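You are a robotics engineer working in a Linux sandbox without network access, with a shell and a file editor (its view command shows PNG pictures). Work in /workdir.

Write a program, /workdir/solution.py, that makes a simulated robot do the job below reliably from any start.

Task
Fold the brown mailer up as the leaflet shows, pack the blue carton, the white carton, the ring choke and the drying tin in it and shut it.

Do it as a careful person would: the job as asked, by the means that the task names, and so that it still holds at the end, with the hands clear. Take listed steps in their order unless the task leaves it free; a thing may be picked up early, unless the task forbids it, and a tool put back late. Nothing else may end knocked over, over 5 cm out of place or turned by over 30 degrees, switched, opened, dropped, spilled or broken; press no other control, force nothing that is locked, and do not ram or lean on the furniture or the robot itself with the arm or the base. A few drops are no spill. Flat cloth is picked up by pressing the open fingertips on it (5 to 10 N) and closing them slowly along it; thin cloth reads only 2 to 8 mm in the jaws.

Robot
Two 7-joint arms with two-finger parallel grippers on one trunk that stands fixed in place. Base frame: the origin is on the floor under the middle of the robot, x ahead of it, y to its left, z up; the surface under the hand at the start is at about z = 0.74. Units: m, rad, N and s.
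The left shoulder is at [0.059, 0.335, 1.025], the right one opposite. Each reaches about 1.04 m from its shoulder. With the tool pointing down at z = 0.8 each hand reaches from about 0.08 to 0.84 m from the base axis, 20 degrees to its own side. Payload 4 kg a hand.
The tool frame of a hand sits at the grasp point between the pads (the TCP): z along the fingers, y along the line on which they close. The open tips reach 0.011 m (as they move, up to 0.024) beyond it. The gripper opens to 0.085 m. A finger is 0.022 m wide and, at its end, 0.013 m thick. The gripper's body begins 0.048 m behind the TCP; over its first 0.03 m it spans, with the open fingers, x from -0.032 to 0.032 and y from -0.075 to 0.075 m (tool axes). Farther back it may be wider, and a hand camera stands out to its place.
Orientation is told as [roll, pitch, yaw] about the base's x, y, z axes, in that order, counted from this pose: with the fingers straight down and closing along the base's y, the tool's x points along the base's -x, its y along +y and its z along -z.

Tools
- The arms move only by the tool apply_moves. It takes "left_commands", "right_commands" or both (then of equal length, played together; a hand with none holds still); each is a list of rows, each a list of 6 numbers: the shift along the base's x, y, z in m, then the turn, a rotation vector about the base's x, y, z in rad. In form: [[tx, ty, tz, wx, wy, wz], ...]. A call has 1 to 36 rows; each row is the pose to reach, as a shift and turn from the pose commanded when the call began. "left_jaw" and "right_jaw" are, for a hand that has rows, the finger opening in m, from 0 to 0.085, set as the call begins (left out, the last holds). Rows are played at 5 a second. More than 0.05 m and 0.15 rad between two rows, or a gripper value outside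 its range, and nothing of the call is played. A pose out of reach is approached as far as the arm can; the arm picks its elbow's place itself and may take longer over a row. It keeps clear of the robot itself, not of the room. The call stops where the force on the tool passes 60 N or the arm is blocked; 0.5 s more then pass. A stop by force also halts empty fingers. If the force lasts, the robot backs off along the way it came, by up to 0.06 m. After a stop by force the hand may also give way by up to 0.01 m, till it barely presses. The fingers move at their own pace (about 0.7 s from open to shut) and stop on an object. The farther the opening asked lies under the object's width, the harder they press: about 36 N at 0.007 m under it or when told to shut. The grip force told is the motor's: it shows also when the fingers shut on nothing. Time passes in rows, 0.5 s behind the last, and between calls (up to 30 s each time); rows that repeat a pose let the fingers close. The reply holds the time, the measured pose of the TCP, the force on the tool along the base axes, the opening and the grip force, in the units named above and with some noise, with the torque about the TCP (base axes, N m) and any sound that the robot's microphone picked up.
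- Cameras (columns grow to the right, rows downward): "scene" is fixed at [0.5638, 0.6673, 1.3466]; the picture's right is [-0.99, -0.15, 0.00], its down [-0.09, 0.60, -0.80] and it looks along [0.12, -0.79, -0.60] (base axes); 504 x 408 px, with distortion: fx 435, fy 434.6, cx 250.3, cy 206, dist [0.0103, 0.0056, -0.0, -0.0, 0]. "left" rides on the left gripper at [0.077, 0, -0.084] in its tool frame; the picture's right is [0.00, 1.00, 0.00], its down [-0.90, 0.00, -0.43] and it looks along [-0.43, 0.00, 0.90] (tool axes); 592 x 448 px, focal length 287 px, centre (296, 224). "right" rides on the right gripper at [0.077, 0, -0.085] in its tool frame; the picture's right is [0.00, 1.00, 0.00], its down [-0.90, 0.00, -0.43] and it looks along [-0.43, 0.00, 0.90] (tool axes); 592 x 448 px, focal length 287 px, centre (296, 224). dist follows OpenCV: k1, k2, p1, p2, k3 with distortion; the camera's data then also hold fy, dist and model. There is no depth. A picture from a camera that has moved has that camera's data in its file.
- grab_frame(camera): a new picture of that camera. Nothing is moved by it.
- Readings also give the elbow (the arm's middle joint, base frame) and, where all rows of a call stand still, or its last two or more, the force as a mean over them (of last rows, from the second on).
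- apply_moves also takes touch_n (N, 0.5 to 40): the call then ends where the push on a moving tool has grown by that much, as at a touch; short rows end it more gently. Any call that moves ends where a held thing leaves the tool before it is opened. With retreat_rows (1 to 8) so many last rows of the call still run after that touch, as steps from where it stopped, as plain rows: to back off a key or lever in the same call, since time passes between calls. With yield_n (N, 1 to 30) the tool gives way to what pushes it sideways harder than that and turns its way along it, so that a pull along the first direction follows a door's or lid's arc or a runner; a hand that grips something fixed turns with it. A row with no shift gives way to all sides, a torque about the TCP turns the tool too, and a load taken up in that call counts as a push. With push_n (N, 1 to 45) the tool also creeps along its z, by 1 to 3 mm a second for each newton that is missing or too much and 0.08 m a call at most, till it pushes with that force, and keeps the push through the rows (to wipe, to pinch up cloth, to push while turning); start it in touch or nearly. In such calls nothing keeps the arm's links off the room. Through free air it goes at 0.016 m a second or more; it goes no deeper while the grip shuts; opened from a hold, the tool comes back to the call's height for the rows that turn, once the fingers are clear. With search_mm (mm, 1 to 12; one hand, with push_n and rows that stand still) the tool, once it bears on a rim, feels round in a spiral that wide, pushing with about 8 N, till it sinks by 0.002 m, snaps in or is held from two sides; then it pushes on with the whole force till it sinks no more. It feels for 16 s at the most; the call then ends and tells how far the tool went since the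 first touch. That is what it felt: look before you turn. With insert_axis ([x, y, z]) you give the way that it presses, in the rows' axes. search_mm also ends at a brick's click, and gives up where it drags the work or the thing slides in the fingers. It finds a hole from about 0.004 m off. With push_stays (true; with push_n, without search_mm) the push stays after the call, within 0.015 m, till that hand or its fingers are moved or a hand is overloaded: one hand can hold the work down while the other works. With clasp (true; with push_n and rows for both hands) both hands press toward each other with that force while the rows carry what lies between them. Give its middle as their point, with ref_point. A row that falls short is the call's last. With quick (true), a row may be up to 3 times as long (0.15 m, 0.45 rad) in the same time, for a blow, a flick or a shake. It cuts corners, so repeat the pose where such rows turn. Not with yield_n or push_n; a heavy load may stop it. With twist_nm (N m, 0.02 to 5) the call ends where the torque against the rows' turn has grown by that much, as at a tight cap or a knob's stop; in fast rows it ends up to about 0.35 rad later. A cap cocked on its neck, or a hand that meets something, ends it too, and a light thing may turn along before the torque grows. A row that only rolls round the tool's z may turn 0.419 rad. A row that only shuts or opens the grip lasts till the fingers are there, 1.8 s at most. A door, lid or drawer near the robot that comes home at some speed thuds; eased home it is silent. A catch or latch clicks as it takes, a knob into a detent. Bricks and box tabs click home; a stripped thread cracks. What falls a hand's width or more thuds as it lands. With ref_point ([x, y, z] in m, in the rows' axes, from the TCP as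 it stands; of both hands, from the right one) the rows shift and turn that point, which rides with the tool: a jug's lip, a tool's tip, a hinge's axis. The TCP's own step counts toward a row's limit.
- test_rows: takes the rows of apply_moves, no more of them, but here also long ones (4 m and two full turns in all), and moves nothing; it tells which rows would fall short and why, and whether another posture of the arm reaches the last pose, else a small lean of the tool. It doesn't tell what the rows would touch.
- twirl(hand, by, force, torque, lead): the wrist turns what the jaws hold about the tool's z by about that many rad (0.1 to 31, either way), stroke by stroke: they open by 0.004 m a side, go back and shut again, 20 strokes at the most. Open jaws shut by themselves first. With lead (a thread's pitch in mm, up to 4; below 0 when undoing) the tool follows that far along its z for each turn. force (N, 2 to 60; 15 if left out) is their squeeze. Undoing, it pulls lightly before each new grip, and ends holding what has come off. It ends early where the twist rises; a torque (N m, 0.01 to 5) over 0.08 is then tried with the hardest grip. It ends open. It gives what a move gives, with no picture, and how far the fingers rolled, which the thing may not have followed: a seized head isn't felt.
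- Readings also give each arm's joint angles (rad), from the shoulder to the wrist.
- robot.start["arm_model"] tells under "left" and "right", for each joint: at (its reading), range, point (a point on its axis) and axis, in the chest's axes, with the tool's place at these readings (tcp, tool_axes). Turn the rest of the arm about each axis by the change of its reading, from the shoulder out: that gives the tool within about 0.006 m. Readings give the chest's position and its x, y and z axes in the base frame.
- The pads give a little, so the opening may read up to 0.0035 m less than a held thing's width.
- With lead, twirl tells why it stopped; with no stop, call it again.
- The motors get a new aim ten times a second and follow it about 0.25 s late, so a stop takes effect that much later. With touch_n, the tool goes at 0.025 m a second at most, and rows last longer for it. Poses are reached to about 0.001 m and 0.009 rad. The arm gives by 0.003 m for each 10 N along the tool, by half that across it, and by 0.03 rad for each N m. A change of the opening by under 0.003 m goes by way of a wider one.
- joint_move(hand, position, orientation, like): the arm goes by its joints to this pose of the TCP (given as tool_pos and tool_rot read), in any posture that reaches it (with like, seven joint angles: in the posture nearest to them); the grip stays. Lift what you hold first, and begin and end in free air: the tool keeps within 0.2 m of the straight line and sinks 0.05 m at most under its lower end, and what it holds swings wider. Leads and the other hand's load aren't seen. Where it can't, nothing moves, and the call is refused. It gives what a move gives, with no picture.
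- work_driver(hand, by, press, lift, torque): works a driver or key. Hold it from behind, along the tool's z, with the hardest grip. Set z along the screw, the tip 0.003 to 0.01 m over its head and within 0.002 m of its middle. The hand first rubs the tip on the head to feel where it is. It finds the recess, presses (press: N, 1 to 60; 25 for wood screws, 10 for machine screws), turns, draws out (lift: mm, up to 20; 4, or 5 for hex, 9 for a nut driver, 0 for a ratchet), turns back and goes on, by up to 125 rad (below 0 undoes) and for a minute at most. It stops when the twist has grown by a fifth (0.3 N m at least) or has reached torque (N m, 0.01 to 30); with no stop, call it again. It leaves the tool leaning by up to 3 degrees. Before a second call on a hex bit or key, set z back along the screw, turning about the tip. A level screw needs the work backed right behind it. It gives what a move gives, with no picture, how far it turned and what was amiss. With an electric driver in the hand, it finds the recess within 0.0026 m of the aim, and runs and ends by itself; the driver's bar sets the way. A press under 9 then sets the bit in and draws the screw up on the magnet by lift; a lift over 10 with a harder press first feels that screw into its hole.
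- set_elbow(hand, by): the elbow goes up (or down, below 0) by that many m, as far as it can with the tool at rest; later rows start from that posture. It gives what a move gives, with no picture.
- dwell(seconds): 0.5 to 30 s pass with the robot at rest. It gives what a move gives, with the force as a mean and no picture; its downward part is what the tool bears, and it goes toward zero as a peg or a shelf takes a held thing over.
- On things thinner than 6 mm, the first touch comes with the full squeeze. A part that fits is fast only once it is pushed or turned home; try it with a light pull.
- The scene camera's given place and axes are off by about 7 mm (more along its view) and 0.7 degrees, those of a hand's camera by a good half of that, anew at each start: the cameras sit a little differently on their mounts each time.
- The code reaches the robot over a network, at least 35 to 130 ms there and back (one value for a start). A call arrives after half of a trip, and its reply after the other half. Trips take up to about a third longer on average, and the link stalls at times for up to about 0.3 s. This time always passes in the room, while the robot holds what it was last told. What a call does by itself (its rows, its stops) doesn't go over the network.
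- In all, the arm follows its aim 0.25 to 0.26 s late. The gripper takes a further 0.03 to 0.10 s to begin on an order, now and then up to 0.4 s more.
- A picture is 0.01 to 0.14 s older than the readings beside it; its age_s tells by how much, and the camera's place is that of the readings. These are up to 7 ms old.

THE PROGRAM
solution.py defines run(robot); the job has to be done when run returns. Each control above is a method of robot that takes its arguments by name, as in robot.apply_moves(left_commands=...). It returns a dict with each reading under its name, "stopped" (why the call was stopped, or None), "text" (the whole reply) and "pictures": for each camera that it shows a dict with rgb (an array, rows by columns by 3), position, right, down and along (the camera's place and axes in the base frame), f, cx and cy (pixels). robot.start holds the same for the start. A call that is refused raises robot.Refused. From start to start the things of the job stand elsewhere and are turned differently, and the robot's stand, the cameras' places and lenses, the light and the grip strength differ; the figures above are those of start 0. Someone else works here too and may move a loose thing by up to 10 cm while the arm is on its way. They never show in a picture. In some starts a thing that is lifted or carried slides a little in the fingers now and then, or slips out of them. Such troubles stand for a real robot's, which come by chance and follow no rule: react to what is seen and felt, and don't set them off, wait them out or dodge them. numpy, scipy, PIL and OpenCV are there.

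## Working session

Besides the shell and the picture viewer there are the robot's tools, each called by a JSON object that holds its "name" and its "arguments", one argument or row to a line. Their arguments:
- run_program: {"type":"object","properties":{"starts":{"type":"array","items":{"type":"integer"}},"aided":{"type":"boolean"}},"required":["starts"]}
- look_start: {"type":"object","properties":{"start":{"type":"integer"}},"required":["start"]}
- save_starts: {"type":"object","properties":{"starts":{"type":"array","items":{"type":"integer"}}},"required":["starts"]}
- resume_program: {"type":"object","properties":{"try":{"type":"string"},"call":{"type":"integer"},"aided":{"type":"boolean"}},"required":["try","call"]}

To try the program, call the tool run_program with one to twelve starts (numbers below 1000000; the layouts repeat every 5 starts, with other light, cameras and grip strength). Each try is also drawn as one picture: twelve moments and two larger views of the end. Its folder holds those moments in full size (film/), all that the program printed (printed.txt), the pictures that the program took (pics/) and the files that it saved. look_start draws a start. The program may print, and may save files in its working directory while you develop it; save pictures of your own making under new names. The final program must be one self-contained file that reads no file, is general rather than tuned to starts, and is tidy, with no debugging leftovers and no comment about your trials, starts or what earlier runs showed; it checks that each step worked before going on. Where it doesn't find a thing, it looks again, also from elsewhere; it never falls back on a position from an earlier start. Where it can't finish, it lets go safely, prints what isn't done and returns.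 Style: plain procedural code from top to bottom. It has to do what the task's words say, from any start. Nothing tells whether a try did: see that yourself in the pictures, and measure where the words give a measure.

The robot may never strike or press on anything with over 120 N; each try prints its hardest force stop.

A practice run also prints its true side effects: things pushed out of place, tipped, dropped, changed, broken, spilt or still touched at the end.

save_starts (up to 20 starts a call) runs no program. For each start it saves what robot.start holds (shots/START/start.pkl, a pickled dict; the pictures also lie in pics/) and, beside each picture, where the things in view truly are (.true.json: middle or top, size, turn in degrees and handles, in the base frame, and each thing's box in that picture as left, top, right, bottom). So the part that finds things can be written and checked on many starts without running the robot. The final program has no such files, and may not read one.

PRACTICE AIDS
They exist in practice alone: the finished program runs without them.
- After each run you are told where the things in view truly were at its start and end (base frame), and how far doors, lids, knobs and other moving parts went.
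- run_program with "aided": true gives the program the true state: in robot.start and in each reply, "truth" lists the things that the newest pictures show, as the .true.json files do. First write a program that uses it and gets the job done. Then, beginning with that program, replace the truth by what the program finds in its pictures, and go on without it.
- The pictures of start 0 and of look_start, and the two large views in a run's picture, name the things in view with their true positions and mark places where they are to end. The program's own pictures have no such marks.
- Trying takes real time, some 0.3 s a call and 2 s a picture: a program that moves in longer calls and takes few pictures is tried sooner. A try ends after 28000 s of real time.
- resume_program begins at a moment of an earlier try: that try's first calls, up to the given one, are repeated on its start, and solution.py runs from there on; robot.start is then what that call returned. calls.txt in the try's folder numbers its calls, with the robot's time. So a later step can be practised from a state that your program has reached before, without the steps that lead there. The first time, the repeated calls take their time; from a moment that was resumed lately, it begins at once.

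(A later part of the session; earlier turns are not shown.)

```bash
cd /workdir && cmp solution.py clean_047.py; wc -l solution.py src/*.py; ls runs | tail -30
```

```text
  1311 solution.py
     6 src/00_head.py
   248 src/10_motion.py
    64 src/20_mailer.py
   177 src/30_seeing.py
   164 src/40_items.py
   278 src/50_fold.py
   254 src/60_pack.py
    91 src/70_shut.py
   103 src/80_job.py
  2696 total
046_start34
046_start38
046_start43
046_start47
047_start10059
047_start1050
047_start2051
047_start3052
047_start4053
047_start5054
047_start6055
047_start7056
047_start8057
047_start9058
048_start4053
048_start7056
049_start4053
050_start7056
051_start62
051_start63
051_start64
051_start65
052_start66
052_start67
052_start68
052_start69
052_start70
052_start71
052_start72
052_start73
```

```bash
cd /workdir && cat src/00_head.py src/10_motion.py src/40_items.py src/60_pack.py
```

```text
"""Fold the mailer blank into a box, pack the four items in it and shut it.

The hand cameras measure the mailer by fitting a model of its panels to their
pictures, and find the items by their tints.  After each step the mailer is
measured again; a step that did not work is done once more from what is seen.
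"""
import contextlib
import itertools
import math
import re

import cv2
import numpy as np
from scipy.optimize import minimize
from scipy.spatial.transform import Rotation

HAND = {1: 'left', -1: 'right'}          # a side is +1 (left) or -1 (right)
DOWN = np.diag([-1.0, 1.0, -1.0])        # tool axes at orientation [0, 0, 0]
STATE = {}
KNOWN = {}


class Trouble(Exception):
    """A step did not go as planned."""


# ---------------------------------------------------------------- geometry
# Lengths are in mm and angles in degrees; only the robot's calls use m and rad.
# A pose is a 4 x 4 matrix.  The mailer's frame has its origin on the table under
# the middle of the bottom, u toward the lid, v to the left and z up.

def sin(angle):
    return math.sin(math.radians(angle))


def cos(angle):
    return math.cos(math.radians(angle))


def shift(x, y, z):
    pose = np.eye(4)
    pose[:3, 3] = x, y, z
    return pose


def turn(axis, angle, about=None):
    a, b = {'x': (1, 2), 'y': (2, 0), 'z': (0, 1)}[axis]
    pose = np.eye(4)
    pose[a, a] = pose[b, b] = cos(angle)
    pose[b, a], pose[a, b] = sin(angle), -sin(angle)
    if about is not None:
        pose[:3, 3] = np.asarray(about) - pose[:3, :3] @ about
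    return pose


def carried(pose, points):
    return np.asarray(points, float) @ pose[:3, :3].T + pose[:3, 3]


def flat_pose(x, y, yaw):
    return shift(x, y, KNOWN['table']) @ turn('z', yaw)


def yaw_of(pose):
    return np.degrees(np.arctan2(pose[1, 0], pose[0, 0]))


def finger_length(opening):
    """How far the fingertips reach beyond the grasp point."""
    return 24 + 0.0674 * opening - 0.002634 * opening ** 2


def tips(point, side=0, out=0, back=0, spin=0, opening=0):
    """Tool pose with the middle of the fingertips at point.

    The hand leans by out toward its own side and by back toward the robot.  At
    spin 0 the fingers close along v and the camera faces the robot; at spin 90
    they close along u and the camera is on the inner side.
    """
    pose = turn('x', -side * out) @ turn('y', -back) @ turn('z', side * spin)
    pose[:3, :3] = pose[:3, :3] @ DOWN
    pose[:3, 3] = np.asarray(point, float) - pose[:3, 2] * finger_length(opening)
    return pose


def against(panel, radius, along, **lean):
    """Tool pose whose closed fingertip touches the outside of a panel.

    panel is a frame on the crease: x runs across the panel, y along the crease and
    z into the box.  The fingertip lies radius from the crease.
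    """
    axes = tips((0, 0, 0), **lean)[:3, :3]
    depth = 1.5 + np.abs(panel[:3, 2] @ axes[:, :2]) @ (11, 8)
    return tips((panel @ (radius, along, -depth, 1))[:3], **lean)


# ------------------------------------------------------------------ motion

def order(control, **arguments):
    """Call one of the robot's controls; keep its readings and count the clicks that it heard."""
    try:
        reply = getattr(STATE['robot'], control)(**arguments)
    except STATE['robot'].Refused as refusal:
        raise Trouble(f'{control} was refused: {refusal}')
    STATE['reply'] = {**STATE['reply'], **reply}
    STATE['clicks'] += str(reply.get('heard')).count('click')
    return reply


def reading(side, name):
    return np.array(STATE['reply'][f'{HAND[side]}_{name}'], float)


def measured(side):
    pose = shift(*1000 * reading(side, 'tool_pos'))
    pose[:3, :3] = Rotation.from_euler('xyz', reading(side, 'tool_rot')).as_matrix() @ DOWN
    return pose


def gap(side):
    return 1000 * float(reading(side, 'gripper_width'))


def difference(a, b):
    """Shift and rotation vector (rad) that lead from pose a to pose b."""
    return b[:3, 3] - a[:3, 3], Rotation.from_matrix(b[:3, :3] @ a[:3, :3].T).as_rotvec()


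def between(a, b, part):
    offset, rotation = difference(a, b)
    pose = shift(*a[:3, 3] + part * offset)
    pose[:3, :3] = cv2.Rodrigues(part * rotation)[0] @ a[:3, :3]
    return pose


def spin_of(side, pose):
    """How far the hand is turned about its fingers, within the range of its wrist."""
    x, z = pose[:3, 0], pose[:3, 2]
    level = x + x[2] / (1 - z[2]) * (z - (0, 0, 1))
    return (side * np.degrees(np.arctan2(-level[1], -level[0])) + 45) % 360 - 45


def blend(side, a, b, count):
    """count poses that lead from a to b, turning the wrist the way that it can go."""
    spin = spin_of(side, b) - spin_of(side, a)
    b = b @ turn('z', side * spin)
    return [between(a, b, part) @ turn('z', -side * spin * part) for part in np.arange(1, count + 1) / count]


def rows_needed(side, a, b, step):
    poses = blend(side, a, b, 8)
    return max(np.linalg.norm(b[:3, 3] - a[:3, 3]) / step, 8 * np.linalg.norm(difference(a, poses[0])[1]) / 0.135)


def rows_along(paths, step):
    """Cut the hands' paths into equally many rows of step mm at the most."""
    count = max(len(path) for path in paths.values())
    paths = {side: [STATE['aim'][side]] + list(path) + [path[-1]] * (count - len(path))
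             for side, path in paths.items()}
    rows = {side: [] for side in paths}
    for i in range(count):
        n = max(1, int(np.ceil(max(rows_needed(side, path[i], path[i + 1], step) for side, path in paths.items()) - 1e-3)))
        for side, path in paths.items():
            rows[side] += blend(side, path[i], path[i + 1], n)
    return rows


def move(paths, step=40, jaws=None, rest=0, **options):
    """Lead the hands through paths = {side: [poses]}, step mm a row; return why it stopped."""
    rows = {side: poses + poses[-1:] * rest for side, poses in rows_along(paths, step).items()}
    jaws = {f'{HAND[side]}_jaw': float(opening) / 1000 for side, opening in (jaws or {}).items()}
    resumptions = 6
    STATE['last'] = next(iter(paths))
    while any(rows.values()):
        if -1 in rows and reading(-1, 'elbow')[1] < -0.52:
            order('set_elbow', hand='right', by=0.15)     # keeps it off the room's wall
        call = {}
        for side, poses in rows.items():
            steps = [difference(STATE['aim'][side], pose) for pose in poses[:36]]
            call[f'{HAND[side]}_commands'] = [[*map(float, d / 1000), *map(float, w)] for d, w in steps]
        reply = order('apply_moves', **call, **jaws, **options)
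        why = reply['stopped'] or next((key for key in reply if 'out of reach' in key), None)
        jaws = {}
        if not why:
            STATE['aim'].update({side: poses[:36][-1] for side, poses in rows.items()})
            rows = {side: poses[36:] for side, poses in rows.items()}
            continue
        aims = STATE['aim']
        STATE['aim'] = {side: measured(side) for side in HAND}      # a stop makes both hands give up their aims
        if 'left the tool' not in why or not resumptions:
            return why
        # Card that slides off a pushing finger is reported like a lost load.
        resumptions -= 1
        row = min(int(re.search(r'row (\d+)', why).group(1)), len(next(iter(rows.values()))))
        rows = rows_along({side: rows[side][row - 1:] if side in rows else [aims[side]] for side in HAND}, step)
    return None


def move_both(paths, **options):
    """Like move, but the hands have to get there."""
    why = move(paths, **options)
    if why:
        raise Trouble(f'a hand did not get through: {why}')


def go(side, *path, jaw=None, **options):
    move_both({side: path}, jaws=None if jaw is None else {side: jaw}, **options)


def take_posture(side, pose, joints):
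    """Bring the hand to a pose in free air, with the arm's joints near these if there is a way."""
    orientation = Rotation.from_matrix(pose[:3, :3] @ DOWN).as_euler('xyz')
    for _ in range(2):
        try:
            order('joint_move', hand=HAND[side], position=(pose[:3, 3] / 1000).tolist(), orientation=orientation.tolist(), like=joints)
            STATE['aim'][side] = measured(side)
            return
        except Trouble:
            move({side: [shift(0, side * 30, 40) @ STATE['aim'][side]]})
    go(side, pose)


def set_jaw(side, opening):
    go(side, STATE['aim'][side], jaw=opening, rest=2)


def pinch(side, panel):
    set_jaw(side, 0)
    if not 0.8 < gap(side) < 12:
        raise Trouble(f'the {HAND[side]} fingers missed the {panel}')


def rise(side, height, jaw=None):
    go(side, shift(0, 0, height) @ STATE['aim'][side], jaw=jaw)


def bear_down(side, force, most=20):
    """Lower the hand's aim, by most mm at the most, till it presses with about this force; tell whether it does."""
    for _ in range(6):
        depth = min((force - reading(side, 'force')[2]) / 2, most)
        if depth < 1:
            break
        go(side, shift(0, 0, -depth) @ STATE['aim'][side], step=3, rest=2)
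        most -= depth
    return reading(side, 'force')[2] > 0.5 * force


def withdraw(side, length, jaw=None):
    """Draw the hand back along its fingers."""
    go(side, STATE['aim'][side] @ shift(0, 0, -length), jaw=jaw)


def wait(seconds):
    order('dwell', seconds=seconds)
# --------------------------------------------------------------- the items

# Length, width and height of each item when it lies flat.
SIZES = {'blue carton': (56, 36, 22), 'white carton': (56, 36, 22), 'ring choke': (40, 40, 20), 'drying tin': (34, 34, 20)}
# The ranges of warmth in which each colour may show, and the least light.
GREYS = [(low, 0.45) for low in (0.02, 0.05, 0.08, 0.11, 0.14, 0.17)]
COLOURS = {'blue': ([(-9, -0.3)], -2), 'white': (GREYS, -0.6), 'grey': (GREYS, -1.8),
           'copper': ([(1.0, 9), (1.3, 9)], -1.6), 'yellow': ([(0.8, 9), (1.1, 9)], -0.8)}
FINGER_ROW = 272        # the open fingers show below this row of a hand's picture
PIXEL = np.array([(-0.4, -0.4), (-0.4, 0.4), (0.4, -0.4), (0.4, 0.4)])
PLACES = {}             # x, y and yaw of each item that is still to be packed, as last seen
PACKED = {}             # the same for the packed ones
SHAPES = {}             # length, width and height of each item as it lies or stands now


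def block(length, width, *heights):
    return [(a * length / 2, b * width / 2, z) for a in (1, 0, -1) for b in (1, 0, -1) for z in heights]


def disc(diameter, *heights):
    return [(diameter / 2 * cos(a), diameter / 2 * sin(a), z) for a in range(0, 360, 20) for z in heights]


def in_box(place):
    u, v, _ = carried(np.linalg.inv(mailer_frame()), (*place[:2], 0))
    return KNOWN['left outer wall'] > 80 and abs(u) < 59 and abs(v) < 95


def item_frame(place):
    """The frame under an item at this place: on the table, on the box's bottom or on a packed item."""
    stacked = any(math.dist(place[:2], other[:2]) < 28 for other in PACKED.values())
    return flat_pose(*place) @ shift(0, 0, in_box(place) * (24 if stacked else 3))


def item_corners(name, place):
    length, width, height = SHAPES[name]
    return carried(item_frame(place), disc(width, 0, height) if length == width else block(length, width, 0, height))


def guises(name):
    """The ways in which an item may show: a colour, the part that has it, the item's shape and a handicap for the unusual."""
    length, width, height = flat = SIZES[name]
    on_edge, on_end = (length, height, width), (width, height, length)
    if 'carton' in name:
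        return [(name.split()[0], block(*shape[:2], 0, shape[2]), shape, 0.04 * (shape != flat)) for shape in (flat, on_edge, on_end)]
    upright = shift(0, 0, width / 2) @ turn('x', 90) @ shift(0, 0, -height / 2)
    upside_down = 'grey', disc(width, height), flat, 0.1
    if name == 'ring choke':
        windings = disc(39, 9, 14) + disc(32, 19)
        return [('copper', windings, flat, 0), upside_down, ('copper', carried(upright, disc(38, 4, 16)), on_edge, 0.04)]
    return [('yellow', block(23, 16, height), flat, 0), upside_down, ('grey', carried(upright, disc(width, 0, height)), on_edge, 0.1)]


def on_plane(view, pixels, height):
    """The points that show at these pixels, if they lie height above the table."""
    camera = camera_pose(view)
    rays = np.insert((pixels - view['centre']) / view['f'], 2, 1, axis=-1) @ camera[:3, :3].T
    return camera[:3, 3] + rays * (KNOWN['table'] + height - camera[2, 3]) / np.minimum(rays[..., 2:], -0.01)


def patches(view, colour):
    """The convex outlines of the patches of a colour that stand out and are wholly seen."""
    warmth, light = view['warmth'], view['light']
    x = on_plane(view, np.dstack(np.meshgrid(*map(np.arange, light.shape[::-1]))), 0)[..., 0]
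    tints, darkest = COLOURS[colour]
    outlines = []
    for low, high in tints:
        mask = (low < warmth) & (warmth < high)
        if tints is GREYS:          # the room around the table is just as grey
            mask &= (light > darkest - 0.6) & (KNOWN['edge'] + 3 < x) & (x < KNOWN['edge'] + 475)
            mask = cv2.morphologyEx(np.uint8(mask), cv2.MORPH_OPEN, cv2.getStructuringElement(cv2.MORPH_ELLIPSE, (7, 7)))
        for contour in cv2.findContours(np.uint8(mask), cv2.RETR_EXTERNAL, cv2.CHAIN_APPROX_SIMPLE)[0]:
            left, top, width, height = cv2.boundingRect(contour)
            if cv2.contourArea(contour) < 25 or not (0 < left < light.shape[1] - width and 0 < top < FINGER_ROW - height):
                continue
            distance = cv2.distanceTransform(cv2.fillPoly(np.ones(light.shape, np.uint8), [contour], 0), cv2.DIST_L2, 3)
            inside, around = distance == 0, (2 < distance) & (distance < 6)
            tint, brightness = np.median(warmth[inside]), np.percentile(light[inside], 75)
            blends = np.mean(abs(warmth[around] - tint) < 0.07)
            shadow = colour == 'white' and brightness < np.median(light[around]) + 0.1
            if abs(tint) > 0.08 and blends < 0.25 and brightness > darkest and not shadow:
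                outlines.append(cv2.convexHull(np.float32(contour + PIXEL).reshape(-1, 2)))
    return outlines


def match_patch(view, outline, part):
    """How well (0 to 1) an outline matches a part of an item, and the item's place."""
    def mismatch(place):
        model = cv2.convexHull(np.float32(project(view, carried(flat_pose(*place), part))))
        areas = cv2.contourArea(model), cv2.contourArea(outline)
        common = min(cv2.intersectConvexConvex(model, outline)[0], *areas)
        return 1 - common / (sum(areas) - common)

    middle = np.array(cv2.minAreaRect(outline)[0])
    part = np.array(part) + (0, 0, item_frame((*on_plane(view, middle, 20)[:2], 0))[2, 3] - KNOWN['table'])
    x, y, _ = on_plane(view, middle, part[:, 2].mean())
    place = min(((x, y, yaw) for yaw in range(0, 180, 15)), key=mismatch)
    if not (0 < x - KNOWN['edge'] < 475 and abs(y) < 520 and mismatch(place) < 0.5):
        return 0, place
    fit = minimize(mismatch, place, (), 'Nelder-Mead', options={'initial_simplex': place + 4 * np.eye(4, 3), 'xatol': 0.2, 'fatol': 0.002})
< truncated lines 355-360 >
... [place[:2] for other, place in {**PLACES, **PACKED}.items() if other != name]
    outlines = {colour: patches(view, colour) for colour in {guise[0] for guise in guises(name)}}
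    found = [(0, None, None)]
    for colour, part, shape, handicap in guises(name):
        for outline in outlines[colour]:
            match, place = match_patch(view, outline, part)
            if not handicap or all(math.dist(place[:2], other) > 22 for other in others):
                found.append((match - handicap, place, shape))
    return max(found, key=lambda sighting: sighting[0])


def sight_items(views, names, least=0.75, slack=15):
    """Note the items that these views show more than slack mm from where they were; return the names of those not shown."""
    missing = []
    for name in names:
        match, place, shape = max((spot_item(view, name) for view in views), key=lambda sighting: sighting[0])
        if match <= least:
            missing.append(name)
        elif name not in PLACES or math.dist(place[:2], PLACES[name][:2]) >= slack:
            PLACES[name], SHAPES[name] = place, shape
    return missing


def way_out(side, pose, height, stations=(150, 190, 265)):
    """Poses that lead a hand up and then out over the mailer's side, clear of its walls and its lid."""
    box = mailer_frame()
    _, v, z = carried(np.linalg.inv(box) @ pose, (0, 0, 22))
    stations = [side * v] + [station for station in stations if station > side * v]
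    heights = [max(height, z, 90 * (side * v < 100 and station < 170)) for station in stations]
    return [shift(*box[:3, :3] @ (0, side * station - v, level - z)) @ pose for station, level in zip(stations, heights)]


def route(side, goal, height):
    """Poses that lead a hand from where it is to above the goal."""
    return way_out(side, STATE['aim'][side], height) + way_out(side, goal, height)[::-1]


def above_box(side):
    return mailer_frame() @ tips((5, 0, 110), side, back=12)


def view_into_box(side):
    near = np.linalg.norm((STATE['aim'][side] - above_box(side))[:2, 3]) < 80
    go(side, *([] if near else route(side, above_box(side), 110)), above_box(side), jaw=85, rest=2)
    view = take_view(side)
    go(side, mailer_frame() @ tips((5, side * 265, 125), side, back=12))
    return view


def find_items(names):
    """Look for these items from one place after another."""
    for pose_of, posture in (survey_pose, SURVEY_POSTURE), (far_pose, None), (watch_pose, WATCH_POSTURE):
        if names:
            names = sight_items(views_from(pose_of, posture, 85), names)
    if names and KNOWN['left outer wall'] > 80:
        names = sight_items([view_into_box(1)], names, 0.55)
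    move_both({side: [watch_pose(side)] for side in HAND})
    if names:
        raise Trouble(f'the {names[0]} is nowhere to be seen')
# ----------------------------------------------------------------- packing

# Where in the box (u, v) each item is set down, and how far the hand leans back there to keep off the lid.
BERTHS = {'blue carton': (4, -25, 12), 'white carton': (4, 25, 12), 'ring choke': (-18, 0, 8), 'drying tin': (28, 0, 22)}
ANY_LEAN = 0, 15, -15, 30, -30, 42, -45         # below 0 the camera is on the upper side of the hand
HOVER = 105             # from this far back the camera looks at an item before the hand takes it
# What the card and the hands sweep over while the mailer is folded: from u, to u, and half the width.
CARD_ZONES = (-127, 125, 160), (-70, 70, 232), (125, 295, 146)
HAND_ZONES = (-130, 60, 290), (60, 120, 240), (120, 240, 190)


def obstacles_around(name, place):
    """Points of the mailer and of the other items that stand up near this place."""
    solids = mailer_panels(KNOWN) + [item_corners(other, at) for other, at in {**PLACES, **PACKED}.items() if other != name]
    points = np.vstack([(part * solid[:, None] + (1 - part) * solid).reshape(-1, 3) for solid in solids for part in np.arange(0, 0.55, 0.1)])
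    points = points[(points[:, 2] > KNOWN['table'] + 5) & (np.linalg.norm(points[:, :2] - place[:2], axis=1) < 250)]
    return np.vstack([np.unique(points // 4, axis=0) * 4 + 2, (0, 0, 0)])


def clearance(pose, opening, obstacles):
    """About how near the hand in this pose comes to the obstacles."""
    tip = finger_length(opening)
    root = tip - np.interp(opening, (0, 45, 85), (25, 34, 44))
    parts = np.array([((-11, opening / 2, root), (11, opening / 2 + 14, tip)),
                      ((-20, 0, -80), (20, np.interp(opening, (0, 45, 85), (41, 61, 80)), root)),
                      ((-58, 0, -135), (95, 20, -78)), ((-35, 0, -135), (35, 38, -78)),
                      ((-42, 0, -165), (77, 46, -135)), ((-42, 0, -330), (42, 42, -165))])
    points = carried(np.linalg.inv(pose), obstacles)[:, None]
    points[..., 1] = abs(points[..., 1])
    return np.linalg.norm(np.maximum(np.maximum(parts[:, 0] - points, points - parts[:, 1]), 0), axis=2).min()


def in_reach(side, pose):
    """Whether the arm gets to this pose and to above it, with its wrist clear of its shoulder and of the room's wall."""
    wrist = carried(pose, (0, 0, -311)) - (59, side * 335, 1025)
    distances = np.linalg.norm([wrist, wrist + (0, 0, 120)], axis=1)
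    return 290 < distances.min() and distances.max() < 715 and side * wrist[1] < 185 and -15 < spin_of(side, pose) < 314


def stands(name):
    return SHAPES[name] != SIZES[name]


def choose_grip(name, place, leans, lengthwise=False):
    """The handiest way to take an item: the side, the tool's pose in the item's frame and the width; or None."""
    length, width, height = SHAPES[name]
    turns = [(angle, width, 0) for angle in range(0, 360, 15 if length == width else 180)]
    if lengthwise and length != width:
        turns += [(angle, length, 0) for angle in (90, 270)] + [(angle, width, off) for angle in (0, 180) for off in (14 - length / 2, length / 2 - 14)]
    obstacles = obstacles_around(name, place)
    options = []
    for side, (angle, span, off), lean in itertools.product(HAND, turns, leans):
        grip = turn('z', angle) @ tips((off, 0, max(8, height - 38)), side, back=lean, opening=span)
        pose = item_frame(place) @ grip
        if side * place[1] > -80 and in_reach(side, pose):
            room = min(clearance(pose, span + 16, obstacles), clearance(shift(0, 0, 35) @ pose, span, obstacles),
                       clearance(pose @ shift(0, 0, -HOVER), 85, obstacles), 12)
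            if room > 1:
                cost = abs(spin_of(side, pose) - 20) / 10 + abs(lean) + abs(off) - 3 * room - side * place[1] / 10
                options.append((cost + 100 * (stands(name) and span != length), side, grip, span))
    return min(options, key=lambda option: option[0])[1:] if options else None


def holds(side, width):
    return -7.5 < gap(side) - width < 4.5


def pick(name, leans, lengthwise=False):
    """Look at an item from close by and take it; return what choose_grip does."""
    shape = SHAPES[name]
    for _ in range(3):
        choice = choose_grip(name, PLACES[name], leans, lengthwise)
        if not choice:
            raise Trouble(f'no hand can get at the {name}')
        side, grip, width = choice
        x, y, yaw = PLACES[name]
        hover = item_frame(PLACES[name]) @ grip @ shift(0, 0, -HOVER)
        go(side, *route(side, hover, 125), hover, jaw=85, rest=2)
        if sight_items([take_view(side)], [name], 0.6, 0) or SHAPES[name] != shape:
            raise Trouble(f'the {name} does not lie as it did')
        turned = (PLACES[name][2] - yaw + 90) % 180 - 90 if shape[0] != shape[1] else 0
        PLACES[name] = *PLACES[name][:2], yaw + turned
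        if math.dist((x, y), PLACES[name][:2]) < 15 and abs(turned) < 15:
            break
        go(side, *way_out(side, hover, 125, [190]), watch_pose(side))
    else:
        raise Trouble(f'the {name} cannot be made out')
    pose = item_frame(PLACES[name]) @ grip
    go(side, pose @ shift(0, 0, -40), jaw=width + 16, rest=1)
    if move({side: [pose]}, step=5, rest=1, touch_n=8):
        raise Trouble(f'a finger met something on its way to the {name}')
    go(side, pose, jaw=width - 10, rest=3)
    note('picked ' + name, side)
    if not holds(side, width):
        raise Trouble(f'the fingers missed the {name}')
    return choice


def deliver(name, side, width, goal):
    """Carry the held item low over the table and set it down; if it does not get there, bring it back."""
    origin = STATE['aim'][side]
    for target in goal, origin:
        why = move({side: route(side, target, 43)}, step=25)
        if not holds(side, width):
            raise Trouble(f'the {name} slipped out of the fingers')
        if not why:
            move({side: [shift(0, 0, -4) @ target]}, step=4, touch_n=6)
            if (measured(side) - target)[2, 3] < 28:
                break
    note('down', side)
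    held = holds(side, width)
    set_jaw(side, width + 6)
    rise(side, 90)
    if target is origin or not held:
        raise Trouble(f'the {name} did not get to its place')


def work_frame():
    return flat_pose(KNOWN['edge'] - OVERHANG_U, 0, 0)


def in_the_way(name, place):
    """Whether an item lies where the card or the hands are going to pass."""
    goal = mailer_frame() if KNOWN['front wall'] > 20 else work_frame()
    zones = [(between(mailer_frame(), goal, part), zone) for part in (0, 0.5, 1) for zone in CARD_ZONES]
    for frame, (low, high, half) in zones + [(goal, zone) for zone in HAND_ZONES]:
        u, v, _ = carried(np.linalg.inv(frame), item_corners(name, place)).T
        if ((low < u) & (u < high) & (abs(v) < half)).any():
            return True
    return False


def can_be_packed(name, place):
    return choose_grip(name, place, [BERTHS[name][2]]) is not None


def free_place(name, side, grip, width):
    """The nearest place out of the way where this hand can put the item and from where it can be packed."""
    x, y, yaw = PLACES[name]
    spots = [(KNOWN['edge'] + a, side * b) for a in range(60, 280, 20) for b in range(220, 440, 20)]
    spin = spin_of(side, STATE['aim'][side])
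    yaws = [yaw + side * twist for twist in (0, 30, -30, 60, -60, 90, -90) if -15 < spin + twist < 314]
    if 'carton' in name:        # best turned as it is going to lie in the box
        yaws.sort(key=lambda angle: abs(sin(angle - side * 25)))
    for spot in sorted(spots, key=lambda spot: math.dist(spot, (x, y))):
        if all(math.dist(spot, place[:2]) > 95 for other, place in PLACES.items() if other != name):
            for place in [(*spot, angle) for angle in yaws]:
                near = [(spot[0] + a, spot[1] + b, place[2]) for a in (-12, 12) for b in (-12, 12)]
                pose = item_frame(place) @ grip
                if (in_reach(side, pose) and not any(in_the_way(name, at) for at in near)
                        and clearance(pose, width + 6, obstacles_around(name, place)) > 8
                        and can_be_packed(name, (spot[0] + 20, *place[1:]))):
                    return place
    return x, y, yaw


def leaning_over(name, grip):
    """This grip when the standing item has been tipped so far that it settles flat as it is let go."""
    _, width, height = SHAPES[name]
    tipped = [turn('x', angle, (0, 0, height / 2)) @ grip for angle in (60, -60)]
    return shift(0, 0, (width * sin(60) + height * cos(60) - height) / 2) @ min(tipped, key=lambda pose: abs(pose[2, 0] - 0.05))


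def put_aside(name):
    """Move an item to a free place; one that stands is laid flat there if the grip allows it."""
    side, grip, width = pick(name, ANY_LEAN, lengthwise=True)
    lay_flat = stands(name) and width == SHAPES[name][0]
    if lay_flat:
        grip = leaning_over(name, grip)
    place = free_place(name, side, grip, width)
    deliver(name, side, width, item_frame(place) @ grip)
    PLACES[name] = place
    if lay_flat:
        SHAPES[name] = SIZES[name]


def clear_space():
    for name in list(PLACES):
        if in_the_way(name, PLACES[name]):
            put_aside(name)


def put_in_box(name):
    for _ in range(3):
        if stands(name) or not can_be_packed(name, PLACES[name]):
            put_aside(name)
    u, v, lean = BERTHS[name]
    side, _, width = pick(name, [lean])
    berth = mailer_frame() @ shift(u, v, 3)
    deliver(name, side, width, berth @ tips((0, 0, 8), side, back=lean, opening=width))
    PLACES[name] = *berth[:2, 3], KNOWN['yaw']
    if v:
        push_aside(name, side)
    return side


def hold_box(box, side, force):
    """Press the box to the table with two spread fingertips on a side wall."""
    def press(z):
        return box @ tips((-14, side * 103, z), side, out=26, spin=270, opening=50)

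    go(side, shift(0, side * 70, 0) @ press(110), press(72), jaw=50)
    go(side, press(58), step=4, rest=2)
    if not bear_down(side, force):
        raise Trouble(f'the {HAND[side]} hand found no wall to hold the box by')
    note('holding', side)


def release_box(side):
    rise(side, 60)
    go(side, shift(0, side * 70, 0) @ STATE['aim'][side], watch_pose(side))


def push_aside(name, side):
    """Push a carton toward its side wall with a fingertip; that leaves the middle for the round items."""
    def finger(v, z):
        return box @ tips((min(u + 3, 15), toward * v, z), side, back=12)

    box, toward = mailer_frame(), np.sign(BERTHS[name][1])
    u, v, _ = carried(np.linalg.inv(box), item_corners(name, PLACES[name])).T
    u, start = u.mean(), (toward * v).min() - 21
    hold_box(box, -side, 12)
    go(side, finger(start, 90), finger(start, 40), jaw=0, rest=1)
    if move({side: [finger(start, 9)]}, step=5, touch_n=8):
        raise Trouble(f'a finger met something beside the {name}')
    move({side: [finger(26, 9)]}, step=6, rest=1)
    note('pushed', side)
    go(side, finger(20, 12), finger(10, 90))
    release_box(-side)
    PLACES[name] = *carried(box, (u, toward * 56, 0))[:2], PLACES[name][2]


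def pack_item(name):
    """Put an item in the box and see that it leaves room for the lid's flaps and for the other items."""
    side, toward = 1 if PLACES[name][1] > KNOWN['y'] else -1, np.sign(BERTHS[name][1])
    for last in False, False, True:
        if not in_box(PLACES[name]):
            side = put_in_box(name)
        view = view_into_box(side)
        if misfit([view], KNOWN) > 0.25:
            look_at_mailer({})
        sight_items([view], [name], 0.6, 0)
        if not in_box(PLACES[name]):
            raise Trouble(f'the {name} is not in the box')
        u, v, _ = carried(np.linalg.inv(mailer_frame()), item_corners(name, PLACES[name])).T
        blocks_middle = toward and (toward * v).min() < 28
        if last or not (blocks_middle or stands(name) or u.min() < -50 or abs(v).max() > 84):
            break
        if choose_grip(name, PLACES[name], ANY_LEAN, lengthwise=True):
            put_aside(name)
        elif blocks_middle and (toward * v).min() > -25:
            go(side, *route(side, above_box(side), 110))
            push_aside(name, side)
    PACKED[name] = PLACES.pop(name)
```

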